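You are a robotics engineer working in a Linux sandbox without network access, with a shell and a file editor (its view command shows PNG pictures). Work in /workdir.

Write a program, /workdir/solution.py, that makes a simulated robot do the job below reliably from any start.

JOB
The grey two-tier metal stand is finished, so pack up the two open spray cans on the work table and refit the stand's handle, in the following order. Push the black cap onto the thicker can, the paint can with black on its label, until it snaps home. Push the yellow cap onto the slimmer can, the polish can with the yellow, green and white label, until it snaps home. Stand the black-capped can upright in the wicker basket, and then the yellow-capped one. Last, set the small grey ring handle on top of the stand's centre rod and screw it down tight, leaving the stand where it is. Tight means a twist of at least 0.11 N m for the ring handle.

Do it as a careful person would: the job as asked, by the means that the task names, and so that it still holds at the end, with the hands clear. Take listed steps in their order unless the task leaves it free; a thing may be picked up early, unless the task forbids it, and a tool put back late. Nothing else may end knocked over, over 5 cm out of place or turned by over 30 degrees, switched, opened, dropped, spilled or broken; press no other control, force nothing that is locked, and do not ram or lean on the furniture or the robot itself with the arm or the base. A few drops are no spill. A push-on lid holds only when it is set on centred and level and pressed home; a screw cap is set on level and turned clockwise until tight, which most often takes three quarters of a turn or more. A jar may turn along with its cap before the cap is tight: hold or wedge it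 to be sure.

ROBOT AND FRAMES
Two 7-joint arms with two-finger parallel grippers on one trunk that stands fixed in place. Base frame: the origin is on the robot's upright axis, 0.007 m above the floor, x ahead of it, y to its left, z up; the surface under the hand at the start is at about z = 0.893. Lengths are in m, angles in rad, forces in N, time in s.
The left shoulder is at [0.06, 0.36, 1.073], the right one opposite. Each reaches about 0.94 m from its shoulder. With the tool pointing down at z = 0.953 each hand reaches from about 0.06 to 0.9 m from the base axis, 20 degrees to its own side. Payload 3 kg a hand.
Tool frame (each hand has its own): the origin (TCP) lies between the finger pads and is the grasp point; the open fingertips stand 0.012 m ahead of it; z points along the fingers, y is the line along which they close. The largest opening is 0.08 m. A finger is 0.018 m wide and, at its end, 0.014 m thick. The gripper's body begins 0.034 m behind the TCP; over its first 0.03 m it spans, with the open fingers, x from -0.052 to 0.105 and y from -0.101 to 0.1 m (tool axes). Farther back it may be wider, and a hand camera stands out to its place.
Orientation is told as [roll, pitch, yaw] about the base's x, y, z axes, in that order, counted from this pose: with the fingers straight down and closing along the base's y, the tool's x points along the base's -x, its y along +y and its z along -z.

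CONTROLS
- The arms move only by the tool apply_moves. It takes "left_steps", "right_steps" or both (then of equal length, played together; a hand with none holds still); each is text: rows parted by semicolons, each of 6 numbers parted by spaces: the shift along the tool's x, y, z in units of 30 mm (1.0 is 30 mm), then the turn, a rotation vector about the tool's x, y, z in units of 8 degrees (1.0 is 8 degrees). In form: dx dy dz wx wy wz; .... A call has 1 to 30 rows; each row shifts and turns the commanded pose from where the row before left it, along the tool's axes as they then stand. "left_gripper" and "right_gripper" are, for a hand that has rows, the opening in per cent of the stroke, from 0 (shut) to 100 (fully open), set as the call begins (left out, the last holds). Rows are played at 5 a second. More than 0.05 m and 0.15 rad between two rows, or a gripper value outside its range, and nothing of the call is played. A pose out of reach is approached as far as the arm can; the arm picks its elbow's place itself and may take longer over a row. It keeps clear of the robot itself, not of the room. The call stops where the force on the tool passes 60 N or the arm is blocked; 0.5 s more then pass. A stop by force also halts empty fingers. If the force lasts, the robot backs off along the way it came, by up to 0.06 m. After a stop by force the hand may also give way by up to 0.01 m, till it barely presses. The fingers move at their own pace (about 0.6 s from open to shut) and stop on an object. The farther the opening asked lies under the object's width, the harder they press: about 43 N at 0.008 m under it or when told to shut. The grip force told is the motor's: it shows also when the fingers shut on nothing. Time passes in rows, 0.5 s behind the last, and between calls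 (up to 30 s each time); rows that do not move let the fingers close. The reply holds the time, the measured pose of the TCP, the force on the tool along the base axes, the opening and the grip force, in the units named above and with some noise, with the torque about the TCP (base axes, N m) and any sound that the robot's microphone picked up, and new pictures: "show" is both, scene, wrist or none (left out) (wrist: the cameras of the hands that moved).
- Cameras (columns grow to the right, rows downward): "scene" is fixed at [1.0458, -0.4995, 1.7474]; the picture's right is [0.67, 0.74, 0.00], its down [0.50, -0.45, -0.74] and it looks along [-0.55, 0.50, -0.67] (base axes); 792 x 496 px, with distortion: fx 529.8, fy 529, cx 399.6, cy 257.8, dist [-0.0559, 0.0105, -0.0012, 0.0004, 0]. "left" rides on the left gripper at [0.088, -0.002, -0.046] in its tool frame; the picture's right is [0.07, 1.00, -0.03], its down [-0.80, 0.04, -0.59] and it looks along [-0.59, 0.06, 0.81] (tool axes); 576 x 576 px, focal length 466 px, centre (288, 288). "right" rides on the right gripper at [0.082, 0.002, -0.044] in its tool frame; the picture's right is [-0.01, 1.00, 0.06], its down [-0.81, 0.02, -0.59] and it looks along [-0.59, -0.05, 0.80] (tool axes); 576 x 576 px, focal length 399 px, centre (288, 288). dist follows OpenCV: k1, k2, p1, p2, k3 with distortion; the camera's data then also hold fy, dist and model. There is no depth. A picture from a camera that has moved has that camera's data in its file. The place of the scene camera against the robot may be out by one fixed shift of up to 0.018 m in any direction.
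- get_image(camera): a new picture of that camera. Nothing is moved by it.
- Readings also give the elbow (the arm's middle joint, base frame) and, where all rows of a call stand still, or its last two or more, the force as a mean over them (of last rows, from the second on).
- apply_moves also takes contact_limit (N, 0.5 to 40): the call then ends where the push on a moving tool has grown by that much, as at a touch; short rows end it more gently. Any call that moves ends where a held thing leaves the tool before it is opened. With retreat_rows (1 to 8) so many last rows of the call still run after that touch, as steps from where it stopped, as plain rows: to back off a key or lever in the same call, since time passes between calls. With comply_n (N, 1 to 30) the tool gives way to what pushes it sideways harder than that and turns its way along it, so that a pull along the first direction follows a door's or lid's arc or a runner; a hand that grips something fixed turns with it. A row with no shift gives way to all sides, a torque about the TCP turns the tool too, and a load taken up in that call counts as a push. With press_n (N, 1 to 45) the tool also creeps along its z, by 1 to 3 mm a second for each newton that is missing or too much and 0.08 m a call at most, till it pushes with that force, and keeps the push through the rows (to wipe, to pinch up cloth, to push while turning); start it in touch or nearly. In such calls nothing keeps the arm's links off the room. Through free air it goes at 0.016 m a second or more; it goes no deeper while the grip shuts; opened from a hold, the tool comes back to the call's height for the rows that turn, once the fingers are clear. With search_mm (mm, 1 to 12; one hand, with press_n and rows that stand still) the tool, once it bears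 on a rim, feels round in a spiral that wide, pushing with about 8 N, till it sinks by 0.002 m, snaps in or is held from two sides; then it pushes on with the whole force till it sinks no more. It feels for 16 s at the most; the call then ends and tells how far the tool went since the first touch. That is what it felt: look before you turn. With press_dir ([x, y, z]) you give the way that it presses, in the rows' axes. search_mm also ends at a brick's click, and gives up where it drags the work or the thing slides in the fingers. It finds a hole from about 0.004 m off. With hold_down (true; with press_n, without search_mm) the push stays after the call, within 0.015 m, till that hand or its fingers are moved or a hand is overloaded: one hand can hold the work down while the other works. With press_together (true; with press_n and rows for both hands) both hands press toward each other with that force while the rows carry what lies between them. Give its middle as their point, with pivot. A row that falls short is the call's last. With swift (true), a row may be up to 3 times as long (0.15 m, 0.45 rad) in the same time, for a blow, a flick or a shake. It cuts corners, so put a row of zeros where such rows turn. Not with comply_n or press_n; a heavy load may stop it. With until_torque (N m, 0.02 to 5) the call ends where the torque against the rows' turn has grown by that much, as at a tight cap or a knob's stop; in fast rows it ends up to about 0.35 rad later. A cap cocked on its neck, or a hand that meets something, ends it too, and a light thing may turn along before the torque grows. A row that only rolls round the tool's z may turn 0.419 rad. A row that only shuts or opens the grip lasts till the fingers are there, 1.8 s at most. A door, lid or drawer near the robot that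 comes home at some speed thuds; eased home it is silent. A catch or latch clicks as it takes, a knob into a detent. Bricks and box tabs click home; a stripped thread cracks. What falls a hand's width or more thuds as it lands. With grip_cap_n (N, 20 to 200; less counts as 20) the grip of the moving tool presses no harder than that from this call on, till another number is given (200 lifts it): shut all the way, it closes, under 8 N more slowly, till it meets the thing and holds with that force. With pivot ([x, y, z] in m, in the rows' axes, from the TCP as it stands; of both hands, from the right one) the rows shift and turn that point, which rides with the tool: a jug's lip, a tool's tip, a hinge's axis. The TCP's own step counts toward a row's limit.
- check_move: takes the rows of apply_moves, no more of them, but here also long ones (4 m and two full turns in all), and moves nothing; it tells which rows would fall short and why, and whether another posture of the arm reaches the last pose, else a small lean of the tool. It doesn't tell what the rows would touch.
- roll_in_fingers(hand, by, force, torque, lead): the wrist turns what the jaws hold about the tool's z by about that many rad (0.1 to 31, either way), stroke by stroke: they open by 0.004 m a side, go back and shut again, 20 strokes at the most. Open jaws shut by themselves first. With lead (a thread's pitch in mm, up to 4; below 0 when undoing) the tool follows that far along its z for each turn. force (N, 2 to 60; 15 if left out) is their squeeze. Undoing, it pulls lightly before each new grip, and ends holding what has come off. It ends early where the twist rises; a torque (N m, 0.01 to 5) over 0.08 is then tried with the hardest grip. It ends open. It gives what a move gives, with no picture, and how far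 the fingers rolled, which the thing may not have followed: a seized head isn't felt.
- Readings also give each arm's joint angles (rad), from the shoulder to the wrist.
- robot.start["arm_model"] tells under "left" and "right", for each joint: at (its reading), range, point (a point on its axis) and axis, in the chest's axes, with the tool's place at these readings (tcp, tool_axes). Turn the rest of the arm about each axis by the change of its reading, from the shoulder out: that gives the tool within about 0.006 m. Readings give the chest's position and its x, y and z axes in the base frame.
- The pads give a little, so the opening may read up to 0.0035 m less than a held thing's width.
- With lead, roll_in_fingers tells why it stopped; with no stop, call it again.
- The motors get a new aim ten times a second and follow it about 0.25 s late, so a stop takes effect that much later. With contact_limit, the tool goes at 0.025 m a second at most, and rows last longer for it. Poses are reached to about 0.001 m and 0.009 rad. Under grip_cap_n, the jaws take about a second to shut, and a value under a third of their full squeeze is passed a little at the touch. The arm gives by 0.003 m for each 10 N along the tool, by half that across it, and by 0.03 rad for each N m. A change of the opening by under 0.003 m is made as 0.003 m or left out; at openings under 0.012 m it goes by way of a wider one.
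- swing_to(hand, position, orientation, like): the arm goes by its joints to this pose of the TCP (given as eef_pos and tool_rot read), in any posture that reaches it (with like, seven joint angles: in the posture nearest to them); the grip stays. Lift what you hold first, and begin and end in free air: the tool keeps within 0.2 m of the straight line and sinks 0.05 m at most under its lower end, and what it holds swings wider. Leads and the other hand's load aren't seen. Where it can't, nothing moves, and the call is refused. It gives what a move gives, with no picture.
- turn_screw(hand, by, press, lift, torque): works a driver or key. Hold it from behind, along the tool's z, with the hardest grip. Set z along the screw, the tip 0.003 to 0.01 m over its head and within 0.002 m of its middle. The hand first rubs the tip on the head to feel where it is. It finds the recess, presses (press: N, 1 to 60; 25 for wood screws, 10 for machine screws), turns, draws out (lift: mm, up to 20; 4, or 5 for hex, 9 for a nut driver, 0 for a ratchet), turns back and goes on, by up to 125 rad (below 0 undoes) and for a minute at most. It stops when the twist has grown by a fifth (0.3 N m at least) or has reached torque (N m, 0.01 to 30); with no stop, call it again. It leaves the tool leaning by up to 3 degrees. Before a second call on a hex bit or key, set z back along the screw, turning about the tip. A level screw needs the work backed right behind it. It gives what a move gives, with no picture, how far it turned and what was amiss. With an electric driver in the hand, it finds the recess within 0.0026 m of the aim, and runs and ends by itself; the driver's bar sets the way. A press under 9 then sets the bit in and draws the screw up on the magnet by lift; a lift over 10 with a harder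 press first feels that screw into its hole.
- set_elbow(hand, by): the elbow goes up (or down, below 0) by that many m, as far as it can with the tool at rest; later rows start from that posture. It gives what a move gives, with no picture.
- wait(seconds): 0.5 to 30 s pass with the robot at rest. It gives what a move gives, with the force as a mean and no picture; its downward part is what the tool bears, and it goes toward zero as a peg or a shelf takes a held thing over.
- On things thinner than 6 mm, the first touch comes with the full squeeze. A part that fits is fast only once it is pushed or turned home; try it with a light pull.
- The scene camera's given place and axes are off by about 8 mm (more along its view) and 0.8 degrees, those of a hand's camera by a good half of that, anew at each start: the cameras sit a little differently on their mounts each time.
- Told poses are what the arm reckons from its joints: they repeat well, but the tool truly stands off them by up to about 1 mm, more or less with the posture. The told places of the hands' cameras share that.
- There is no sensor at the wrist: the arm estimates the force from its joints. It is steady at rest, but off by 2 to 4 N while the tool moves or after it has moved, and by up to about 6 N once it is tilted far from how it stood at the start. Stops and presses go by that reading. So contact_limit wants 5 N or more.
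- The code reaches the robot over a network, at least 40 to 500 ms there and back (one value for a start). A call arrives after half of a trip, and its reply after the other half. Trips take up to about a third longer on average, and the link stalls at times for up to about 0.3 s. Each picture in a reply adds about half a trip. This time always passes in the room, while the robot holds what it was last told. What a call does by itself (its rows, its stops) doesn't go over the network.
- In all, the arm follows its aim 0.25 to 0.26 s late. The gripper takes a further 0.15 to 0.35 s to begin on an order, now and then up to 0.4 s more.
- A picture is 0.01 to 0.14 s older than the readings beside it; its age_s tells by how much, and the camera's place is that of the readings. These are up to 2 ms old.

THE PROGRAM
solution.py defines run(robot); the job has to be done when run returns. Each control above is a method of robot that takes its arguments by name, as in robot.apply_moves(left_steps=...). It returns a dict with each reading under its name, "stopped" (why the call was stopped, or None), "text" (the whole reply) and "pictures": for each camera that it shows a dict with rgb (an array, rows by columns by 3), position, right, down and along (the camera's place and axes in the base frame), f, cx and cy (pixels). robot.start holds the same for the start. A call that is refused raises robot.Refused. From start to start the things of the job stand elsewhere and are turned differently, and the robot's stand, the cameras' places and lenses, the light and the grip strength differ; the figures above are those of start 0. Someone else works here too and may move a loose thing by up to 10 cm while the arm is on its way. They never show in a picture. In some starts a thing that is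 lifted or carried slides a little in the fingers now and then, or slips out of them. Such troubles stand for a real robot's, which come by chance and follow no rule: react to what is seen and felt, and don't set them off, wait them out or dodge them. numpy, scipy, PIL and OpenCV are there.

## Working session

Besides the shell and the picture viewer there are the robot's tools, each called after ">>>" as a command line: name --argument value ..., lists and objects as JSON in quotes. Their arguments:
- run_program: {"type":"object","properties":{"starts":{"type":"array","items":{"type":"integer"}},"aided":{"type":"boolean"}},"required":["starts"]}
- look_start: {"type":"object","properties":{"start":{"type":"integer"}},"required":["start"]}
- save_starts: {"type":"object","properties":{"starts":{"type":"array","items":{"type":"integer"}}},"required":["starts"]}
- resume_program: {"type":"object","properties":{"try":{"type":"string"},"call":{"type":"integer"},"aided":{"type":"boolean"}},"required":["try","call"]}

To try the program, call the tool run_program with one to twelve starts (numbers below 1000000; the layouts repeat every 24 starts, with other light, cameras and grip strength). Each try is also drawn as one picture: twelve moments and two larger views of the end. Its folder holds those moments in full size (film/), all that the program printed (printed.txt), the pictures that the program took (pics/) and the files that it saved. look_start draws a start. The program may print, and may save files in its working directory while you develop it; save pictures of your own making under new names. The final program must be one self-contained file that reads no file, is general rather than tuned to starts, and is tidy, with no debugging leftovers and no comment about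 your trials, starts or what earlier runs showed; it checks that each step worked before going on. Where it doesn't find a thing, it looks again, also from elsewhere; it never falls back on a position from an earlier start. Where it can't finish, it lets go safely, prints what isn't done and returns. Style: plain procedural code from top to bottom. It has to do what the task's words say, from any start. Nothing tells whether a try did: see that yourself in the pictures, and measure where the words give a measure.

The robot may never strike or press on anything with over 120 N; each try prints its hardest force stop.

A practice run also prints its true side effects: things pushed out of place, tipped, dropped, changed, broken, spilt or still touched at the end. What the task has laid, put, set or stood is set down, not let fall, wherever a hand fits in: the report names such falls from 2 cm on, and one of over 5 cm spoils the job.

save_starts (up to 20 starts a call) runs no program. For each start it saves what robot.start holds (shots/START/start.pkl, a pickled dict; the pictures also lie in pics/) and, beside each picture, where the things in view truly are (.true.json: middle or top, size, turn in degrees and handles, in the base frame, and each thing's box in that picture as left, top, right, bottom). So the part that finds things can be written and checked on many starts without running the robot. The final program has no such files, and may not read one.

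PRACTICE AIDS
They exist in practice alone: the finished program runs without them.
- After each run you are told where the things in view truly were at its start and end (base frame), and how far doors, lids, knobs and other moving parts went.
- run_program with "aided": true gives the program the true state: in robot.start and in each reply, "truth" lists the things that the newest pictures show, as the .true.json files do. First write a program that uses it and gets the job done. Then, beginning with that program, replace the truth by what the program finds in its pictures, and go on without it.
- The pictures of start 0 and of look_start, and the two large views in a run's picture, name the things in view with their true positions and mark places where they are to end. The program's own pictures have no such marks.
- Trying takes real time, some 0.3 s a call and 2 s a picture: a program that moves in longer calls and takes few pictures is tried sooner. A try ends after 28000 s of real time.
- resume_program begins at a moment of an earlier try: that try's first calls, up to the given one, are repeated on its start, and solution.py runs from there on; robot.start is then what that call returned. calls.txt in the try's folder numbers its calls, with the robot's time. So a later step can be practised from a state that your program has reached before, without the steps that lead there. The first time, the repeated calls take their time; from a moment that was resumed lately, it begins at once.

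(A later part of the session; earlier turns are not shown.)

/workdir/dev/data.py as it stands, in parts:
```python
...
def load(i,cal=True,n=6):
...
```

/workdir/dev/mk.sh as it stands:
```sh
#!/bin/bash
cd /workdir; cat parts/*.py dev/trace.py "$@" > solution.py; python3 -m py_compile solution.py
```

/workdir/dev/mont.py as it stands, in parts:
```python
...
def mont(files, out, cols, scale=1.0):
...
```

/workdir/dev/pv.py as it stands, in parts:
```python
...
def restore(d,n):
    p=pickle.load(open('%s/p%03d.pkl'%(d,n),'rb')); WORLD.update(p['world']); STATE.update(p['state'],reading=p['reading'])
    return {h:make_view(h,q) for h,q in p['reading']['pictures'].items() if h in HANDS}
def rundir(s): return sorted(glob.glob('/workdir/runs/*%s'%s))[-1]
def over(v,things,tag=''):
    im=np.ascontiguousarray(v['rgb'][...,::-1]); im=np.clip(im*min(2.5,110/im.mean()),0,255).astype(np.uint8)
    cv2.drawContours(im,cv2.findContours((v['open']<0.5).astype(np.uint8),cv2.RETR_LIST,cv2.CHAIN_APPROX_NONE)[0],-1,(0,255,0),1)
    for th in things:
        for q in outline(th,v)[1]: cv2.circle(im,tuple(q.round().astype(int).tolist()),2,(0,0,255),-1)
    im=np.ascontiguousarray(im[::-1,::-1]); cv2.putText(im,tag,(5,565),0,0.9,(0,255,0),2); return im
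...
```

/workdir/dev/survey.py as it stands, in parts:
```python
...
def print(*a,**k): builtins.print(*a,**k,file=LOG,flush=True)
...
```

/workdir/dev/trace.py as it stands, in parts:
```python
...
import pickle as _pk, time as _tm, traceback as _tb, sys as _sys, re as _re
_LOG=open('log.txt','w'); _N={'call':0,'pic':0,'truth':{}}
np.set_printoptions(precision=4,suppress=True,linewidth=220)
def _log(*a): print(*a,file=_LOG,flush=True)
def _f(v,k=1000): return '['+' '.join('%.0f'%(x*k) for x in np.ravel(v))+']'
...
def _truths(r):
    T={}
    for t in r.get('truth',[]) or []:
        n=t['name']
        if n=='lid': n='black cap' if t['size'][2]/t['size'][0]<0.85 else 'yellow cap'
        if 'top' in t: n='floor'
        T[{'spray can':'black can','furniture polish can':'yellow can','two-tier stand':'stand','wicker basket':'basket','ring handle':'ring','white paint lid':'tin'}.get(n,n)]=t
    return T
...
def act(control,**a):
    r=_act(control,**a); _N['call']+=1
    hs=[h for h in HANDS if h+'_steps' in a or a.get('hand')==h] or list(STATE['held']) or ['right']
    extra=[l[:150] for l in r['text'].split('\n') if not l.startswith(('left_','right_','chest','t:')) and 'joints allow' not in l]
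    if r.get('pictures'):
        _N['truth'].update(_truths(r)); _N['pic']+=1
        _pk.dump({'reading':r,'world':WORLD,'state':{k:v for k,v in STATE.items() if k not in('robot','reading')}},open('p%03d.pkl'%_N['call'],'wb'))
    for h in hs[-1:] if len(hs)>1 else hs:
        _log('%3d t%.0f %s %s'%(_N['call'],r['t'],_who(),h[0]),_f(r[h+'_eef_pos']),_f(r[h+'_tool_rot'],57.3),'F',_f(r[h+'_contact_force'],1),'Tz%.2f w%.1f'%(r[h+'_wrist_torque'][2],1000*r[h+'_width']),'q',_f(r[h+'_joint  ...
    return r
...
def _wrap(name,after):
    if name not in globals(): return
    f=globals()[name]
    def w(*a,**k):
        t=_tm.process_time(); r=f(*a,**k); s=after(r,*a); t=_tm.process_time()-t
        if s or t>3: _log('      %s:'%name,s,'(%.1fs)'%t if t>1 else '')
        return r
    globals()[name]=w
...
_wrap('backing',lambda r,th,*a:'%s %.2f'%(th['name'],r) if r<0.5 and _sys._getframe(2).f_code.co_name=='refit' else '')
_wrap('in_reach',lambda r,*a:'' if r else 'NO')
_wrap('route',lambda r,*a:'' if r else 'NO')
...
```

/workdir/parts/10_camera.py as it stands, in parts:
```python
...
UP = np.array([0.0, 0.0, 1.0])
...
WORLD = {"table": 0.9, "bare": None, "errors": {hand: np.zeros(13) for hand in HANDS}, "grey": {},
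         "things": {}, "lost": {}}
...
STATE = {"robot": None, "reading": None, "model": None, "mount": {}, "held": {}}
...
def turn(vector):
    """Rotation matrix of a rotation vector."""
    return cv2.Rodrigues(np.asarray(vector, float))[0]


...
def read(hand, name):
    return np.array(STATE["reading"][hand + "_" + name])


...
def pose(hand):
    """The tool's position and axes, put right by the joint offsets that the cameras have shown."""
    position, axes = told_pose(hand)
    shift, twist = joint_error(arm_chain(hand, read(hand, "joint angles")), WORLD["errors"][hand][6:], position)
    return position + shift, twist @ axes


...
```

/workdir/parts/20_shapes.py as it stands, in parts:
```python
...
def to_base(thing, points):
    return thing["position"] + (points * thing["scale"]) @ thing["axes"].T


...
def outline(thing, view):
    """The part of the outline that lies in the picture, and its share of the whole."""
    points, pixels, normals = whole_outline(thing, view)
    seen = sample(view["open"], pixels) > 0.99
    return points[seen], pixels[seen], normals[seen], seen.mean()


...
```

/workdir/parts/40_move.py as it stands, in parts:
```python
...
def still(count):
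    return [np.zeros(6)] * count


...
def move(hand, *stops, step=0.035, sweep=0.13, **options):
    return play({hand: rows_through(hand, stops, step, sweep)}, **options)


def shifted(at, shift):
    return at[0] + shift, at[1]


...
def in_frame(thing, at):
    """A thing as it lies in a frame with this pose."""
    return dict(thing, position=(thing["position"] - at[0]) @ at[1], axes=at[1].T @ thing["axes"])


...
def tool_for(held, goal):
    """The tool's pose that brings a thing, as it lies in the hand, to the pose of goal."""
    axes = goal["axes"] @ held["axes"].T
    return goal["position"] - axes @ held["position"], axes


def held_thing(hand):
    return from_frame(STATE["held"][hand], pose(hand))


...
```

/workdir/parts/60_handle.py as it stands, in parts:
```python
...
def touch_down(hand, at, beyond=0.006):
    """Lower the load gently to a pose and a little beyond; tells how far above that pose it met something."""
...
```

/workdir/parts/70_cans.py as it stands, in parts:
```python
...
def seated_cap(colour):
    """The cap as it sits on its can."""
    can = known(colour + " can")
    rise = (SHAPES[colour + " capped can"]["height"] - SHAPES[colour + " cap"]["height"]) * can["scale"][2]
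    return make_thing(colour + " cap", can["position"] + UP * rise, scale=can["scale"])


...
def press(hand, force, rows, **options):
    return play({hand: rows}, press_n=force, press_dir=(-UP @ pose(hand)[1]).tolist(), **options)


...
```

View /workdir/tmp/a.png

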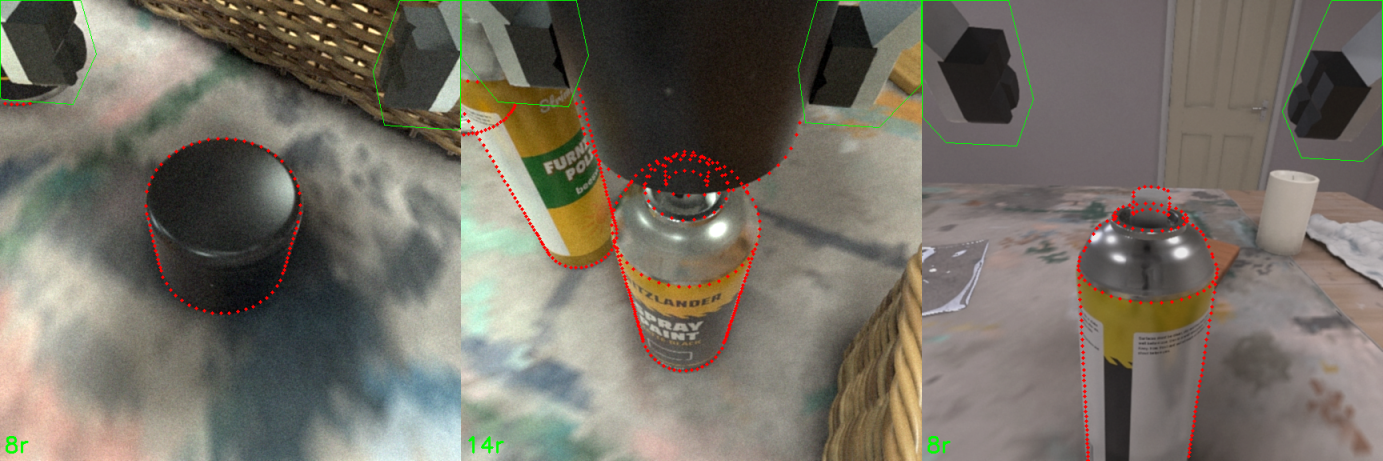

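>>> run_program --starts '[46,0]' --aided true

```text
start 46: the program ran to its end; ended at 109 s after 39 calls; force stops 0; side effects: polish aerosol/cap is still touched; picture: runs/016_start46/film.png
truly, at the start (base frame, m): spray can middle [0.7, -0.18, 0.989], turned -88.0 degrees; furniture polish can middle [0.742, -0.078, 1.005], turned 2.0 degrees; wicker basket top [0.559, -0.38, 0.914], turned 176.0 degrees; two-tier stand middle [0.613, 0.339, 1.056], turned 3.0 degrees
truly, at the end (base frame, m): spray can middle [0.699, -0.18, 0.989], turned -88.0 degrees; furniture polish can middle [0.744, -0.077, 1.006], turned 2.0 degrees; wicker basket top [0.559, -0.38, 0.914], turned 176.0 degrees; two-tier stand middle [0.613, 0.339, 1.056], turned 3.0 degrees; lid middle [0.745, -0.076, 1.1], turned 41.0 degrees; lid middle [0.699, -0.18, 1.067], turned -148.0 degrees; white paint lid middle [0.848, 0.103, 1.003], turned -177.0 degrees; white paint tin middle [0.848, 0.103, 0.953], turned -177.0 degrees; ring handle middle [0.497, 0.133, 0.912], turned 48.0 degrees; wicker basket middle [0.559, -0.38, 0.971], turned 176.0 degrees; zip bag middle [1.075, 0.003, 0.909], its own corners [[1.17, -0.077, 0.916], [1.146, 0.105, 0.915], [0.98, 0.083, 0.914], [1.005, -0.099, 0.915]], 100% lying open
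the right hand was stopped: stopped in row 3 (right hand): the force on the tool changed by as much as was asked; the commanded pose now lies on the row's line, as far along as the tool got

start 0: the program ran to its end; ended at 72 s after 17 calls; force stops 0; side effects: spray paint tipped; picture: runs/016_start0/film.png
truly, at the start (base frame, m): spray can middle [0.857, -0.113, 0.984], turned 69.0 degrees; furniture polish can middle [0.667, 0.19, 0.997], turned -24.0 degrees; wicker basket top [0.588, -0.272, 0.9], turned -177.0 degrees; two-tier stand middle [0.562, 0.425, 1.043], turned 105.0 degrees
truly, at the end (base frame, m): spray can middle [0.599, -0.103, 0.926], turned -56.0 degrees; furniture polish can middle [0.667, 0.19, 0.997], turned -24.0 degrees; wicker basket top [0.588, -0.275, 0.9], turned -177.0 degrees; two-tier stand middle [0.562, 0.425, 1.043], turned 105.0 degrees; lid middle [0.548, 0.064, 0.92], turned 38.0 degrees; white paint lid middle [0.815, 0.262, 0.989], turned -163.0 degrees; lid middle [0.361, 0.024, 0.919], turned -17.0 degrees; ring handle middle [0.462, 0.242, 0.899], turned 59.0 degrees; white paint tin middle [0.815, 0.262, 0.94], turned -163.0 degrees; wicker basket middle [0.588, -0.275, 0.953], turned -177.0 degrees
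the black can slipped out of the fingers
```

```bash
cd /workdir && tail -n +25 runs/016_start46/log.txt; tail -n +14 runs/016_start0/log.txt
```

```text
 14 t72 look<cap_can r [699 -179 1117] [0 0 15] F [0 -1 0] Tz-0.11 w60.9 q [-2 4 6 15 -2 13 1]
      remember: black can [699 -179 906] m0.93 s0.928 err[-0.6 0.6 0.1] tilt 0.0/0 
 15 t73 go<cap_can r [699 -179 1102] [0 0 15] F [-0 -1 1] Tz0.02 w60.9 q [-2 4 6 15 -2 13 1]
 16 t75 go<cap_can r [699 -179 1079] [0 -0 15] F [-0 1 1] Tz-0.01 w60.9 q [-2 4 6 16 -2 12 1]
 17 t78 touch_down<cap_can r [699 -180 1066] [-0 -0 15] F [0 1 1] Tz-0.06 w60.9 q [-2 4 6 16 -3 12 2] stopped in row 10 (right hand): the force on the tool changed by as much as was asked; the commanded pose now lies on the row's line, as far along as 
 18 t79 check_load<touch_down<cap_can r [699 -180 1066] [-0 -0 15] F [-0 1 1] Tz-0.06 w60.9 q [-2 4 6 16 -3 12 2]
 19 t82 press<cap_can r [699 -179 1065] [-0 -1 15] F [-9 -4 44] Tz0.03 w60.9 q [-2 4 6 16 -3 12 2] heard: snap
 20 t84 press<cap_can r [699 -179 1065] [-0 -0 15] F [-1 0 3] Tz0.02 w60.9 q [-2 4 6 16 -3 12 2]
 21 t85 set_fingers<let_go<cap_can r [699 -179 1064] [-0 0 15] F [-0 0 0] Tz-0.11 w79.9 q [-2 4 6 16 -3 12 2]
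 22 t87 let_go<cap_can r [699 -179 1144] [-0 0 15] F [-1 -0 -0] Tz-0.08 w79.9 q [-2 4 6 14 -2 14 1]
      remember: black capped can [699 -179 906] m0.93 s0.928 err[-0.6 0.6 0.1] tilt 0.0/0 
 23 t88 look<check_standing<cap_can r [699 -179 1144] [-0 0 15] F [-1 -0 -0] Tz-0.08 w79.9 q [-2 4 6 14 -2 14 1]
      remember: black capped can [699 -180 906] m0.83 s0.928 err[-0.4 0.0 0.1] tilt 0.0/0 
      grip_plans: yellow cap n6 r c0.4 t15 r c0.4 t15 
      grip_plans: yellow cap n6 r c0.4 t15 r c0.4 t15 
 24 t92 go<travel<take r [569 -19 1016] [-0 -15 30] F [-1 0 2] Tz-0.03 w79.9 q [-1 2 7 21 -2 6 2]
 25 t92 look<take<cap_can r [569 -19 1016] [-0 -15 30] F [-1 0 1] Tz0.01 w79.9 q [-1 2 7 21 -2 6 2]
      remember: yellow cap [587 -7 906] m1.00 s0.998 err[-0.2 -0.1 -0.5] tilt 0.0/0 
 26 t93 go<take<cap_can r [570 -16 1003] [-0 -15 30] F [-1 -0 1] Tz-0.06 w79.9 q [-1 2 7 21 -3 6 3]
 27 t97 go<take<cap_can r [586 -7 934] [-0 -15 30] F [-0 0 2] Tz-0.06 w79.9 q [-0 4 6 21 -5 5 4]
 28 t99 set_fingers<take<cap_can r [587 -8 935] [-0 -15 30] F [-0 0 1] Tz-0.09 w51.3 q [-0 4 6 21 -5 5 4]
 29 t100 go<lift<cap_can r [586 -7 949] [-0 -15 30] F [0 -1 -0] Tz-0.06 w51.3 q [-0 4 6 21 -4 5 4]
 30 t104 go<travel<cap_can r [742 -78 1153] [0 -15 30] F [1 -0 0] Tz-0.11 w54.1 q [-1 5 7 13 -3 11 0]
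 31 t105 look<cap_can r [742 -79 1152] [0 -15 30] F [2 0 0] Tz-0.14 w55.8 q [-1 5 7 13 -3 11 0]
      remember: yellow can [742 -78 906] m0.74 s0.998 err[0.2 -0.0 -0.1] tilt 0.0/0 
 32 t106 go<cap_can r [742 -78 1137] [0 -15 30] F [2 -0 -0] Tz-0.08 w56.1 q [-1 5 7 14 -3 11 0]
 33 t108 go<cap_can r [742 -78 1124] [-0 -15 30] F [0 0 2] Tz-0.03 w56.1 q [-1 5 6 14 -3 11 0] stopped in row 3 (right hand): the force on the tool changed by as much as was asked; the commanded pose now lies on the row's line, as far along as t
 34 t109 check_load<go<cap_can r [742 -78 1124] [-0 -15 30] F [0 0 1] Tz-0.04 w56.1 q [-1 5 6 14 -3 11 0]
ERROR the right hand was stopped: stopped in row 3 (right hand): the force on the tool changed by as much as was asked; the commanded pose now lies on the row's line, as far along as the tool got
cpu 38
      grip_plans: black cap n0  
      grip_plans: black can n28 r c0.9 t30 r c1.0 t30 
  6 t54 go<travel<park l [339 414 1392] [-0 -0 0] F [1 -1 -0] Tz0.06 w80.1 q [6 -7 -4 18 -3 20 2]
  7 t58 go<travel<take r [815 -112 1117] [0 -30 -0] F [-1 -1 -0] Tz0.04 w80.1 q [2 5 2 14 -4 8 6]
  8 t59 look<take<bring_near r [815 -112 1117] [0 -30 -0] F [-1 -1 -0] Tz0.04 w80.1 q [2 5 2 14 -4 8 6]
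      remember: black can [857 -111 894] m0.82 s1.019 err[0.3 2.0 1.0] tilt 0.0/0 
  9 t60 go<take<bring_near r [823 -113 1104] [0 -30 0] F [0 -1 1] Tz0.05 w80.1 q [2 6 2 13 -4 8 5]
 10 t64 go<take<bring_near r [858 -112 1043] [0 -30 0] F [-1 -1 1] Tz0.23 w80.1 q [2 7 2 12 -4 7 5]
 11 t65 set_fingers<take<bring_near r [858 -113 1044] [0 -30 -0] F [2 -1 -0] Tz0.17 w67.2 q [2 7 2 12 -4 7 5]
 12 t66 go<lift<bring_near r [858 -112 1056] [0 -30 -0] F [-0 0 -7] Tz-0.13 w67.2 q [2 7 2 12 -4 7 5]
 13 t71 go<travel<set_down r [627 44 1133] [0 -28 27] F [-1 0 -0] Tz0.07 w27.7 q [3 2 4 18 -2 7 3] stopped in row 14 (right hand): the held thing left the tool; the commanded pose is now the measured one
 14 t72 check_load<go<travel r [627 44 1133] [0 -28 27] F [-1 -1 0] Tz0.12 w0.0 q [3 2 4 18 -2 7 3]
ERROR the black can slipped out of the fingers
cpu 37
```

View /workdir/runs/016_start0/film.png

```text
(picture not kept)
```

```bash
cd /workdir && cut -c1-200 runs/016_start0/calls.txt | tail -8; ls runs/016_start0/film; du -sh runs
```

```text
10 59.0 s apply_moves
11 60.1 s apply_moves
12 63.5 s apply_moves
13 65.2 s apply_moves
14 66.5 s apply_moves
15 67.5 s check_move
16 70.9 s apply_moves
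17 72.1 s wait
00_0s.png
01_6s.png
02_6s.png
03_17s.png
04_51s.png
05_51s.png
06_58s.png
07_58s.png
08_64s.png
09_71s.png
10_71s.png
11_72s.png
946M	runs
```

```bash
cd /workdir && cat > dev/resume.py <<'E'
# usage: resume.py rundir picture-call  -> writes tmp/state.py that restores WORLD/STATE as of that picture
import sys,glob,pickle,base64,zlib
d=sorted(glob.glob('/workdir/runs/*%s'%sys.argv[1]))[-1]
p=pickle.load(open('%s/p%03d.pkl'%(d,int(sys.argv[2])),'rb'))
b=base64.b64encode(zlib.compress(pickle.dumps((p['world'],p['state']))))
open('/workdir/tmp/state.py','w').write('''
def _restore(robot):
    import base64,zlib
    w,s=_pk.loads(zlib.decompress(base64.b64decode(%r)))
    WORLD.update(w); STATE.update(s,robot=robot,reading=robot.start)
def _t(*names,cam='right'):
    T=_truths(STATE['robot'].get_image(camera=cam))
    _log('         TRUE',*['%%s %%s tilt %%s yaw %%s'%%(n,_f(T[n]['centre']),T[n]['tilt'],T[n]['yaw']) for n in names if n in T])
    return T
'''%b)
E
python3 - <<'E'
s=open('/workdir/dev/trace.py').read()
s=s.replace("extra=[l[:150] for l in","extra=[l.split(';')[0].replace('stopped in row','STOP').replace('the force on the tool changed by as much as was asked','touch')[:150] if l.startswith('stopped') else l[:150] for l in")
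s=s.replace("_wrap('in_reach',lambda r,*a:'' if r else 'NO')","def _reach(r,*a):\n    _N['call']+=1\n    return '' if r else 'NO'\n_wrap('in_reach',_reach)").replace("_N={'call':0","_N={'call':0")
open('/workdir/dev/trace.py','w').write(s)
E
head -3 runs/016_start0/calls.txt; python3 dev/resume.py 016_start0 8; cat > tmp/x.py <<'E'
def _run(robot):
    _restore(robot); h='right'
    _t('black can'); act('wait',seconds=8); _t('black can')
    p=pose(h)
    for k in range(3):
        move(h,shifted(p,np.array([-0.05,0.12,0])),step=0.025); _t('black can')
        move(h,p,step=0.025); _t('black can')
    for z in (0.02,0.04,0.07):
        move(h,shifted(p,UP*z),step=0.025); _t('black can')
E
dev/mk.sh tmp/state.py tmp/x.py
```

```text
1 2.1 s apply_moves
2 5.7 s apply_moves
3 10.4 s apply_moves
```

>>> resume_program --try "016_start0" --call 14 --aided true

```text
start 0: the program ran to its end; ended at 91 s after 21 calls; force stops 0; side effects: none; picture: runs/017_start0/film.png
truly, at the start (base frame, m): spray can middle [0.857, -0.113, 0.984], turned 69.0 degrees; furniture polish can middle [0.667, 0.19, 0.997], turned -24.0 degrees; wicker basket top [0.588, -0.272, 0.9], turned -177.0 degrees; two-tier stand middle [0.562, 0.425, 1.043], turned 105.0 degrees
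truly, at the end (base frame, m): spray can middle [0.876, -0.056, 0.984], turned 67.0 degrees; furniture polish can middle [0.667, 0.19, 0.997], turned -24.0 degrees; wicker basket top [0.588, -0.272, 0.9], turned -177.0 degrees; two-tier stand middle [0.562, 0.425, 1.043], turned 105.0 degrees; wooden plaque middle [1.133, -0.169, 0.902], turned 58.0 degrees; wicker basket middle [0.588, -0.272, 0.953], turned -177.0 degrees; lid middle [0.527, -0.03, 0.919], turned 55.0 degrees; white paint lid middle [0.815, 0.262, 0.989], turned -163.0 degrees; lid middle [0.548, 0.064, 0.92], turned 38.0 degrees; zip bag middle [1.054, 0.17, 0.896], its own corners [[1.157, 0.102, 0.902], [1.112, 0.28, 0.901], [0.95, 0.238, 0.9], [0.996, 0.06, 0.901]], 100% lying open; white paint tin middle [0.815, 0.262, 0.94], turned -163.0 degrees; pillar candle middle [1.174, -0.34, 0.952], turned 65.0 degrees
```

```bash
cd /workdir && cat runs/017*/log.txt | sed 's/ q \[.*\]//'
```

```text
         TRUE black can [857 -112 997] tilt 0 yaw 69.0
  1 t75 _run r [858 -113 1056] [0 -30 -0] F [-1 -1 -7] Tz0.03 w67.2
         TRUE black can [857 -112 997] tilt 0 yaw 69.0
  2 t77 _run r [808 7 1056] [0 -30 -0] F [-1 -2 -7] Tz0.10 w67.2
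         TRUE black can [808 7 997] tilt 0 yaw 69.0
  3 t79 _run r [858 -112 1057] [0 -30 -0] F [-1 -2 -7] Tz0.12 w67.2
         TRUE black can [858 -113 997] tilt 0 yaw 69.0
  4 t82 _run r [824 -33 1058] [0 -30 0] F [-1 -2 -1] Tz0.08 w0.0 STOP 4 (right hand): the held thing left the tool
         TRUE black can [860 -34 984] tilt 0 yaw 35.0
  5 t84 _run r [858 -113 1057] [0 -30 -0] F [-0 -0 -1] Tz-0.01 w0.0
         TRUE black can [879 -64 984] tilt 0 yaw 72.0
  6 t86 _run r [809 6 1056] [0 -30 -0] F [1 -0 -0] Tz-0.02 w0.0
         TRUE black can [874 -47 984] tilt 0 yaw 55.0
  7 t88 _run r [858 -111 1056] [0 -30 -0] F [-1 -0 -0] Tz0.05 w0.0
         TRUE black can [876 -56 984] tilt 0 yaw 67.0
  8 t89 _run r [858 -114 1077] [0 -30 -0] F [-0 -2 -0] Tz0.10 w0.0
         TRUE black can [876 -56 984] tilt 0 yaw 67.0
  9 t90 _run r [858 -112 1096] [0 -30 -0] F [0 -2 0] Tz0.10 w0.0
         TRUE black can [876 -56 984] tilt 0 yaw 67.0
 10 t91 _run r [858 -113 1127] [0 -30 -0] F [-1 -0 -0] Tz0.00 w0.0
         TRUE black can [876 -56 984] tilt 0 yaw 67.0
cpu 1
```

```bash
cd /workdir/dev && cat > t_dbg.py <<'E'
from pv import *
ims=[]
for d,n in (('016_start46',14),('016_start46',31)):
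    v=restore(rundir(d),n)['right']; h=STATE['held']['right']; vt=in_frame(v,pose('right'))
    print([ (t['centre'],t['tilt']) for t in STATE['reading']['truth'] if t['name']=='lid'], to_base(held_thing('right'),UP*0.026))
    print(outline(h,vt)[3])
    im=over(vt,[h]); ims.append(im)
mont(ims,'../tmp/a.png',2,0.8)
E
python3 t_dbg.py
```

```text
[([0.7, -0.179, 1.119], 0), ([0.587, -0.007, 0.933], 0)] [ 0.6998 -0.1794  1.1186]
0.35714285714285715
[([0.745, -0.077, 1.129], 1), ([0.699, -0.18, 1.067], 0)] [ 0.7425 -0.079   1.1488]
0.3968253968253968
```

View /workdir/tmp/a.png

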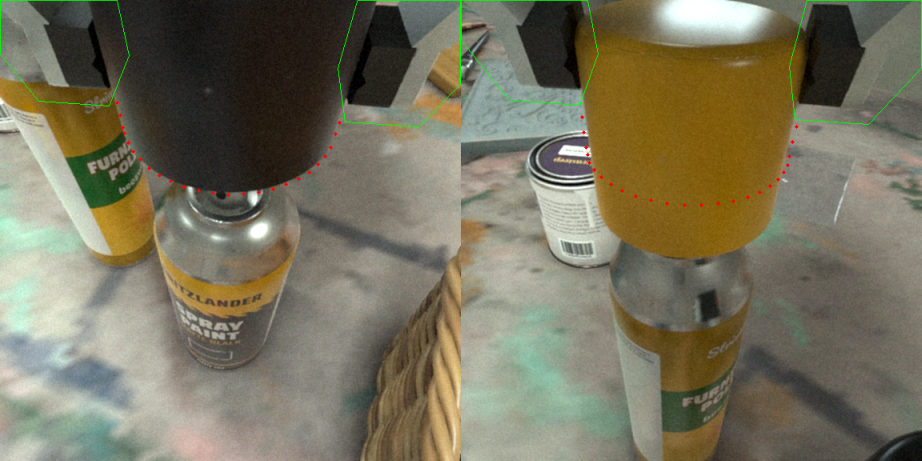

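```bash
cd /workdir && sed -n 15,20p runs/016_start46/calls.txt; python3 dev/resume.py 016_start46 14; cat > tmp/x.py <<'E'
def _run(robot):
    _restore(robot); h='right'
    top=pose(h); held=STATE['held'][h]; cap0=held_thing(h)
    for off,tilt in ((0.007,0),(0,8),(0.004,0),(0,4),(0.0025,0)):
        T=_t('black can','black cap'); _log('== off',off,'tilt',tilt)
        WORLD['things']['black can']['position'][:2]=T['black can']['centre'][:2]
        g=dict(cap0,position=seated_cap('black')['position']+off*top[1][:,1],axes=turn(top[1][:,0]*np.radians(tilt))@cap0['axes'])
        at=tool_for(held,g)
        move(h,shifted(at,UP*0.035),step=0.01); move(h,shifted(at,UP*0.018),step=0.01,contact_limit=6)
        _log('touch',touch_down(h,at)); _t('black can','black cap')
        r=press(h,20,still(6)); _t('black can','black cap')
        r=press(h,45,still(10)); _t('black can','black cap')
        if 'snap' in r['text']: break
        press(h,1,still(10)); move(h,shifted(pose(h),UP*0.04),step=0.005)
    press(h,1,still(10)); _t('black can','black cap')
E
dev/mk.sh tmp/state.py tmp/x.py
```

```text
15 65.8 s check_move
16 71.6 s apply_moves
17 72.4 s apply_moves
18 73.4 s apply_moves
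19 74.9 s apply_moves
20 77.5 s apply_moves
```

>>> resume_program --try "016_start46" --call 17 --aided true

```text
start 46: the program ran to its end; ended at 86 s after 12 calls; force stops 0; side effects: spray paint/cap is still touched; picture: runs/018_start46/film.png
truly, at the start (base frame, m): spray can middle [0.7, -0.18, 0.989], turned -88.0 degrees; furniture polish can middle [0.742, -0.078, 1.005], turned 2.0 degrees; wicker basket top [0.559, -0.38, 0.914], turned 176.0 degrees; two-tier stand middle [0.613, 0.339, 1.056], turned 3.0 degrees
truly, at the end (base frame, m): spray can middle [0.698, -0.174, 0.989], turned -88.0 degrees; furniture polish can middle [0.742, -0.078, 1.005], turned 2.0 degrees; wicker basket top [0.559, -0.38, 0.914], turned 176.0 degrees; two-tier stand middle [0.613, 0.339, 1.056], turned 3.0 degrees; lid middle [0.699, -0.173, 1.067], turned -148.0 degrees; lid middle [0.587, -0.007, 0.933], turned 42.0 degrees; wicker basket middle [0.559, -0.38, 0.971], turned 176.0 degrees; white paint lid middle [0.848, 0.103, 1.003], turned -177.0 degrees; white paint tin middle [0.848, 0.103, 0.953], turned -177.0 degrees; ring handle middle [0.497, 0.133, 0.912], turned 48.0 degrees; zip bag middle [1.075, 0.003, 0.909], its own corners [[1.17, -0.077, 0.916], [1.146, 0.105, 0.915], [0.98, 0.083, 0.914], [1.005, -0.099, 0.915]], 100% lying open
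```

```bash
cd /workdir && cat runs/018*/log.txt | sed 's/ q \[[^]]*\]//'
```

```text
         TRUE black can [700 -180 989] tilt 0 yaw -88.0 black cap [700 -179 1119] tilt 0 yaw -147.0
== off 0.007 tilt 0
  1 t74 _run r [698 -173 1102] [-0 0 15] F [-0 -1 1] Tz0.02 w60.9
  2 t75 _run r [698 -174 1085] [0 0 15] F [-1 0 1] Tz-0.11 w60.9
  3 t78 touch_down<_run r [698 -174 1066] [-0 0 15] F [0 -0 1] Tz-0.04 w60.9 STOP 13 (right hand): touch
  4 t79 check_load<touch_down<_run r [698 -174 1067] [-0 0 15] F [0 -0 1] Tz-0.06 w60.9
touch -0.00029512779584695004
         TRUE black can [699 -175 990] tilt 1 yaw -88.0 black cap [699 -174 1069] tilt 0 yaw -147.0
  5 t81 press<_run r [698 -175 1066] [-0 -0 15] F [-2 -4 20] Tz-0.08 w60.9
         TRUE black can [699 -176 989] tilt 0 yaw -88.0 black cap [699 -175 1068] tilt 0 yaw -148.0
  6 t84 press<_run r [699 -176 1065] [-0 -1 15] F [-6 -8 46] Tz-0.09 w60.9 heard: snap
         TRUE black can [699 -176 989] tilt 0 yaw -88.0 black cap [699 -175 1067] tilt 0 yaw -148.0
  7 t86 press<_run r [698 -173 1065] [0 -0 15] F [0 0 2] Tz-0.18 w60.9
         TRUE black can [698 -174 989] tilt 0 yaw -88.0 black cap [699 -173 1067] tilt 0 yaw -148.0
cpu 1
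```

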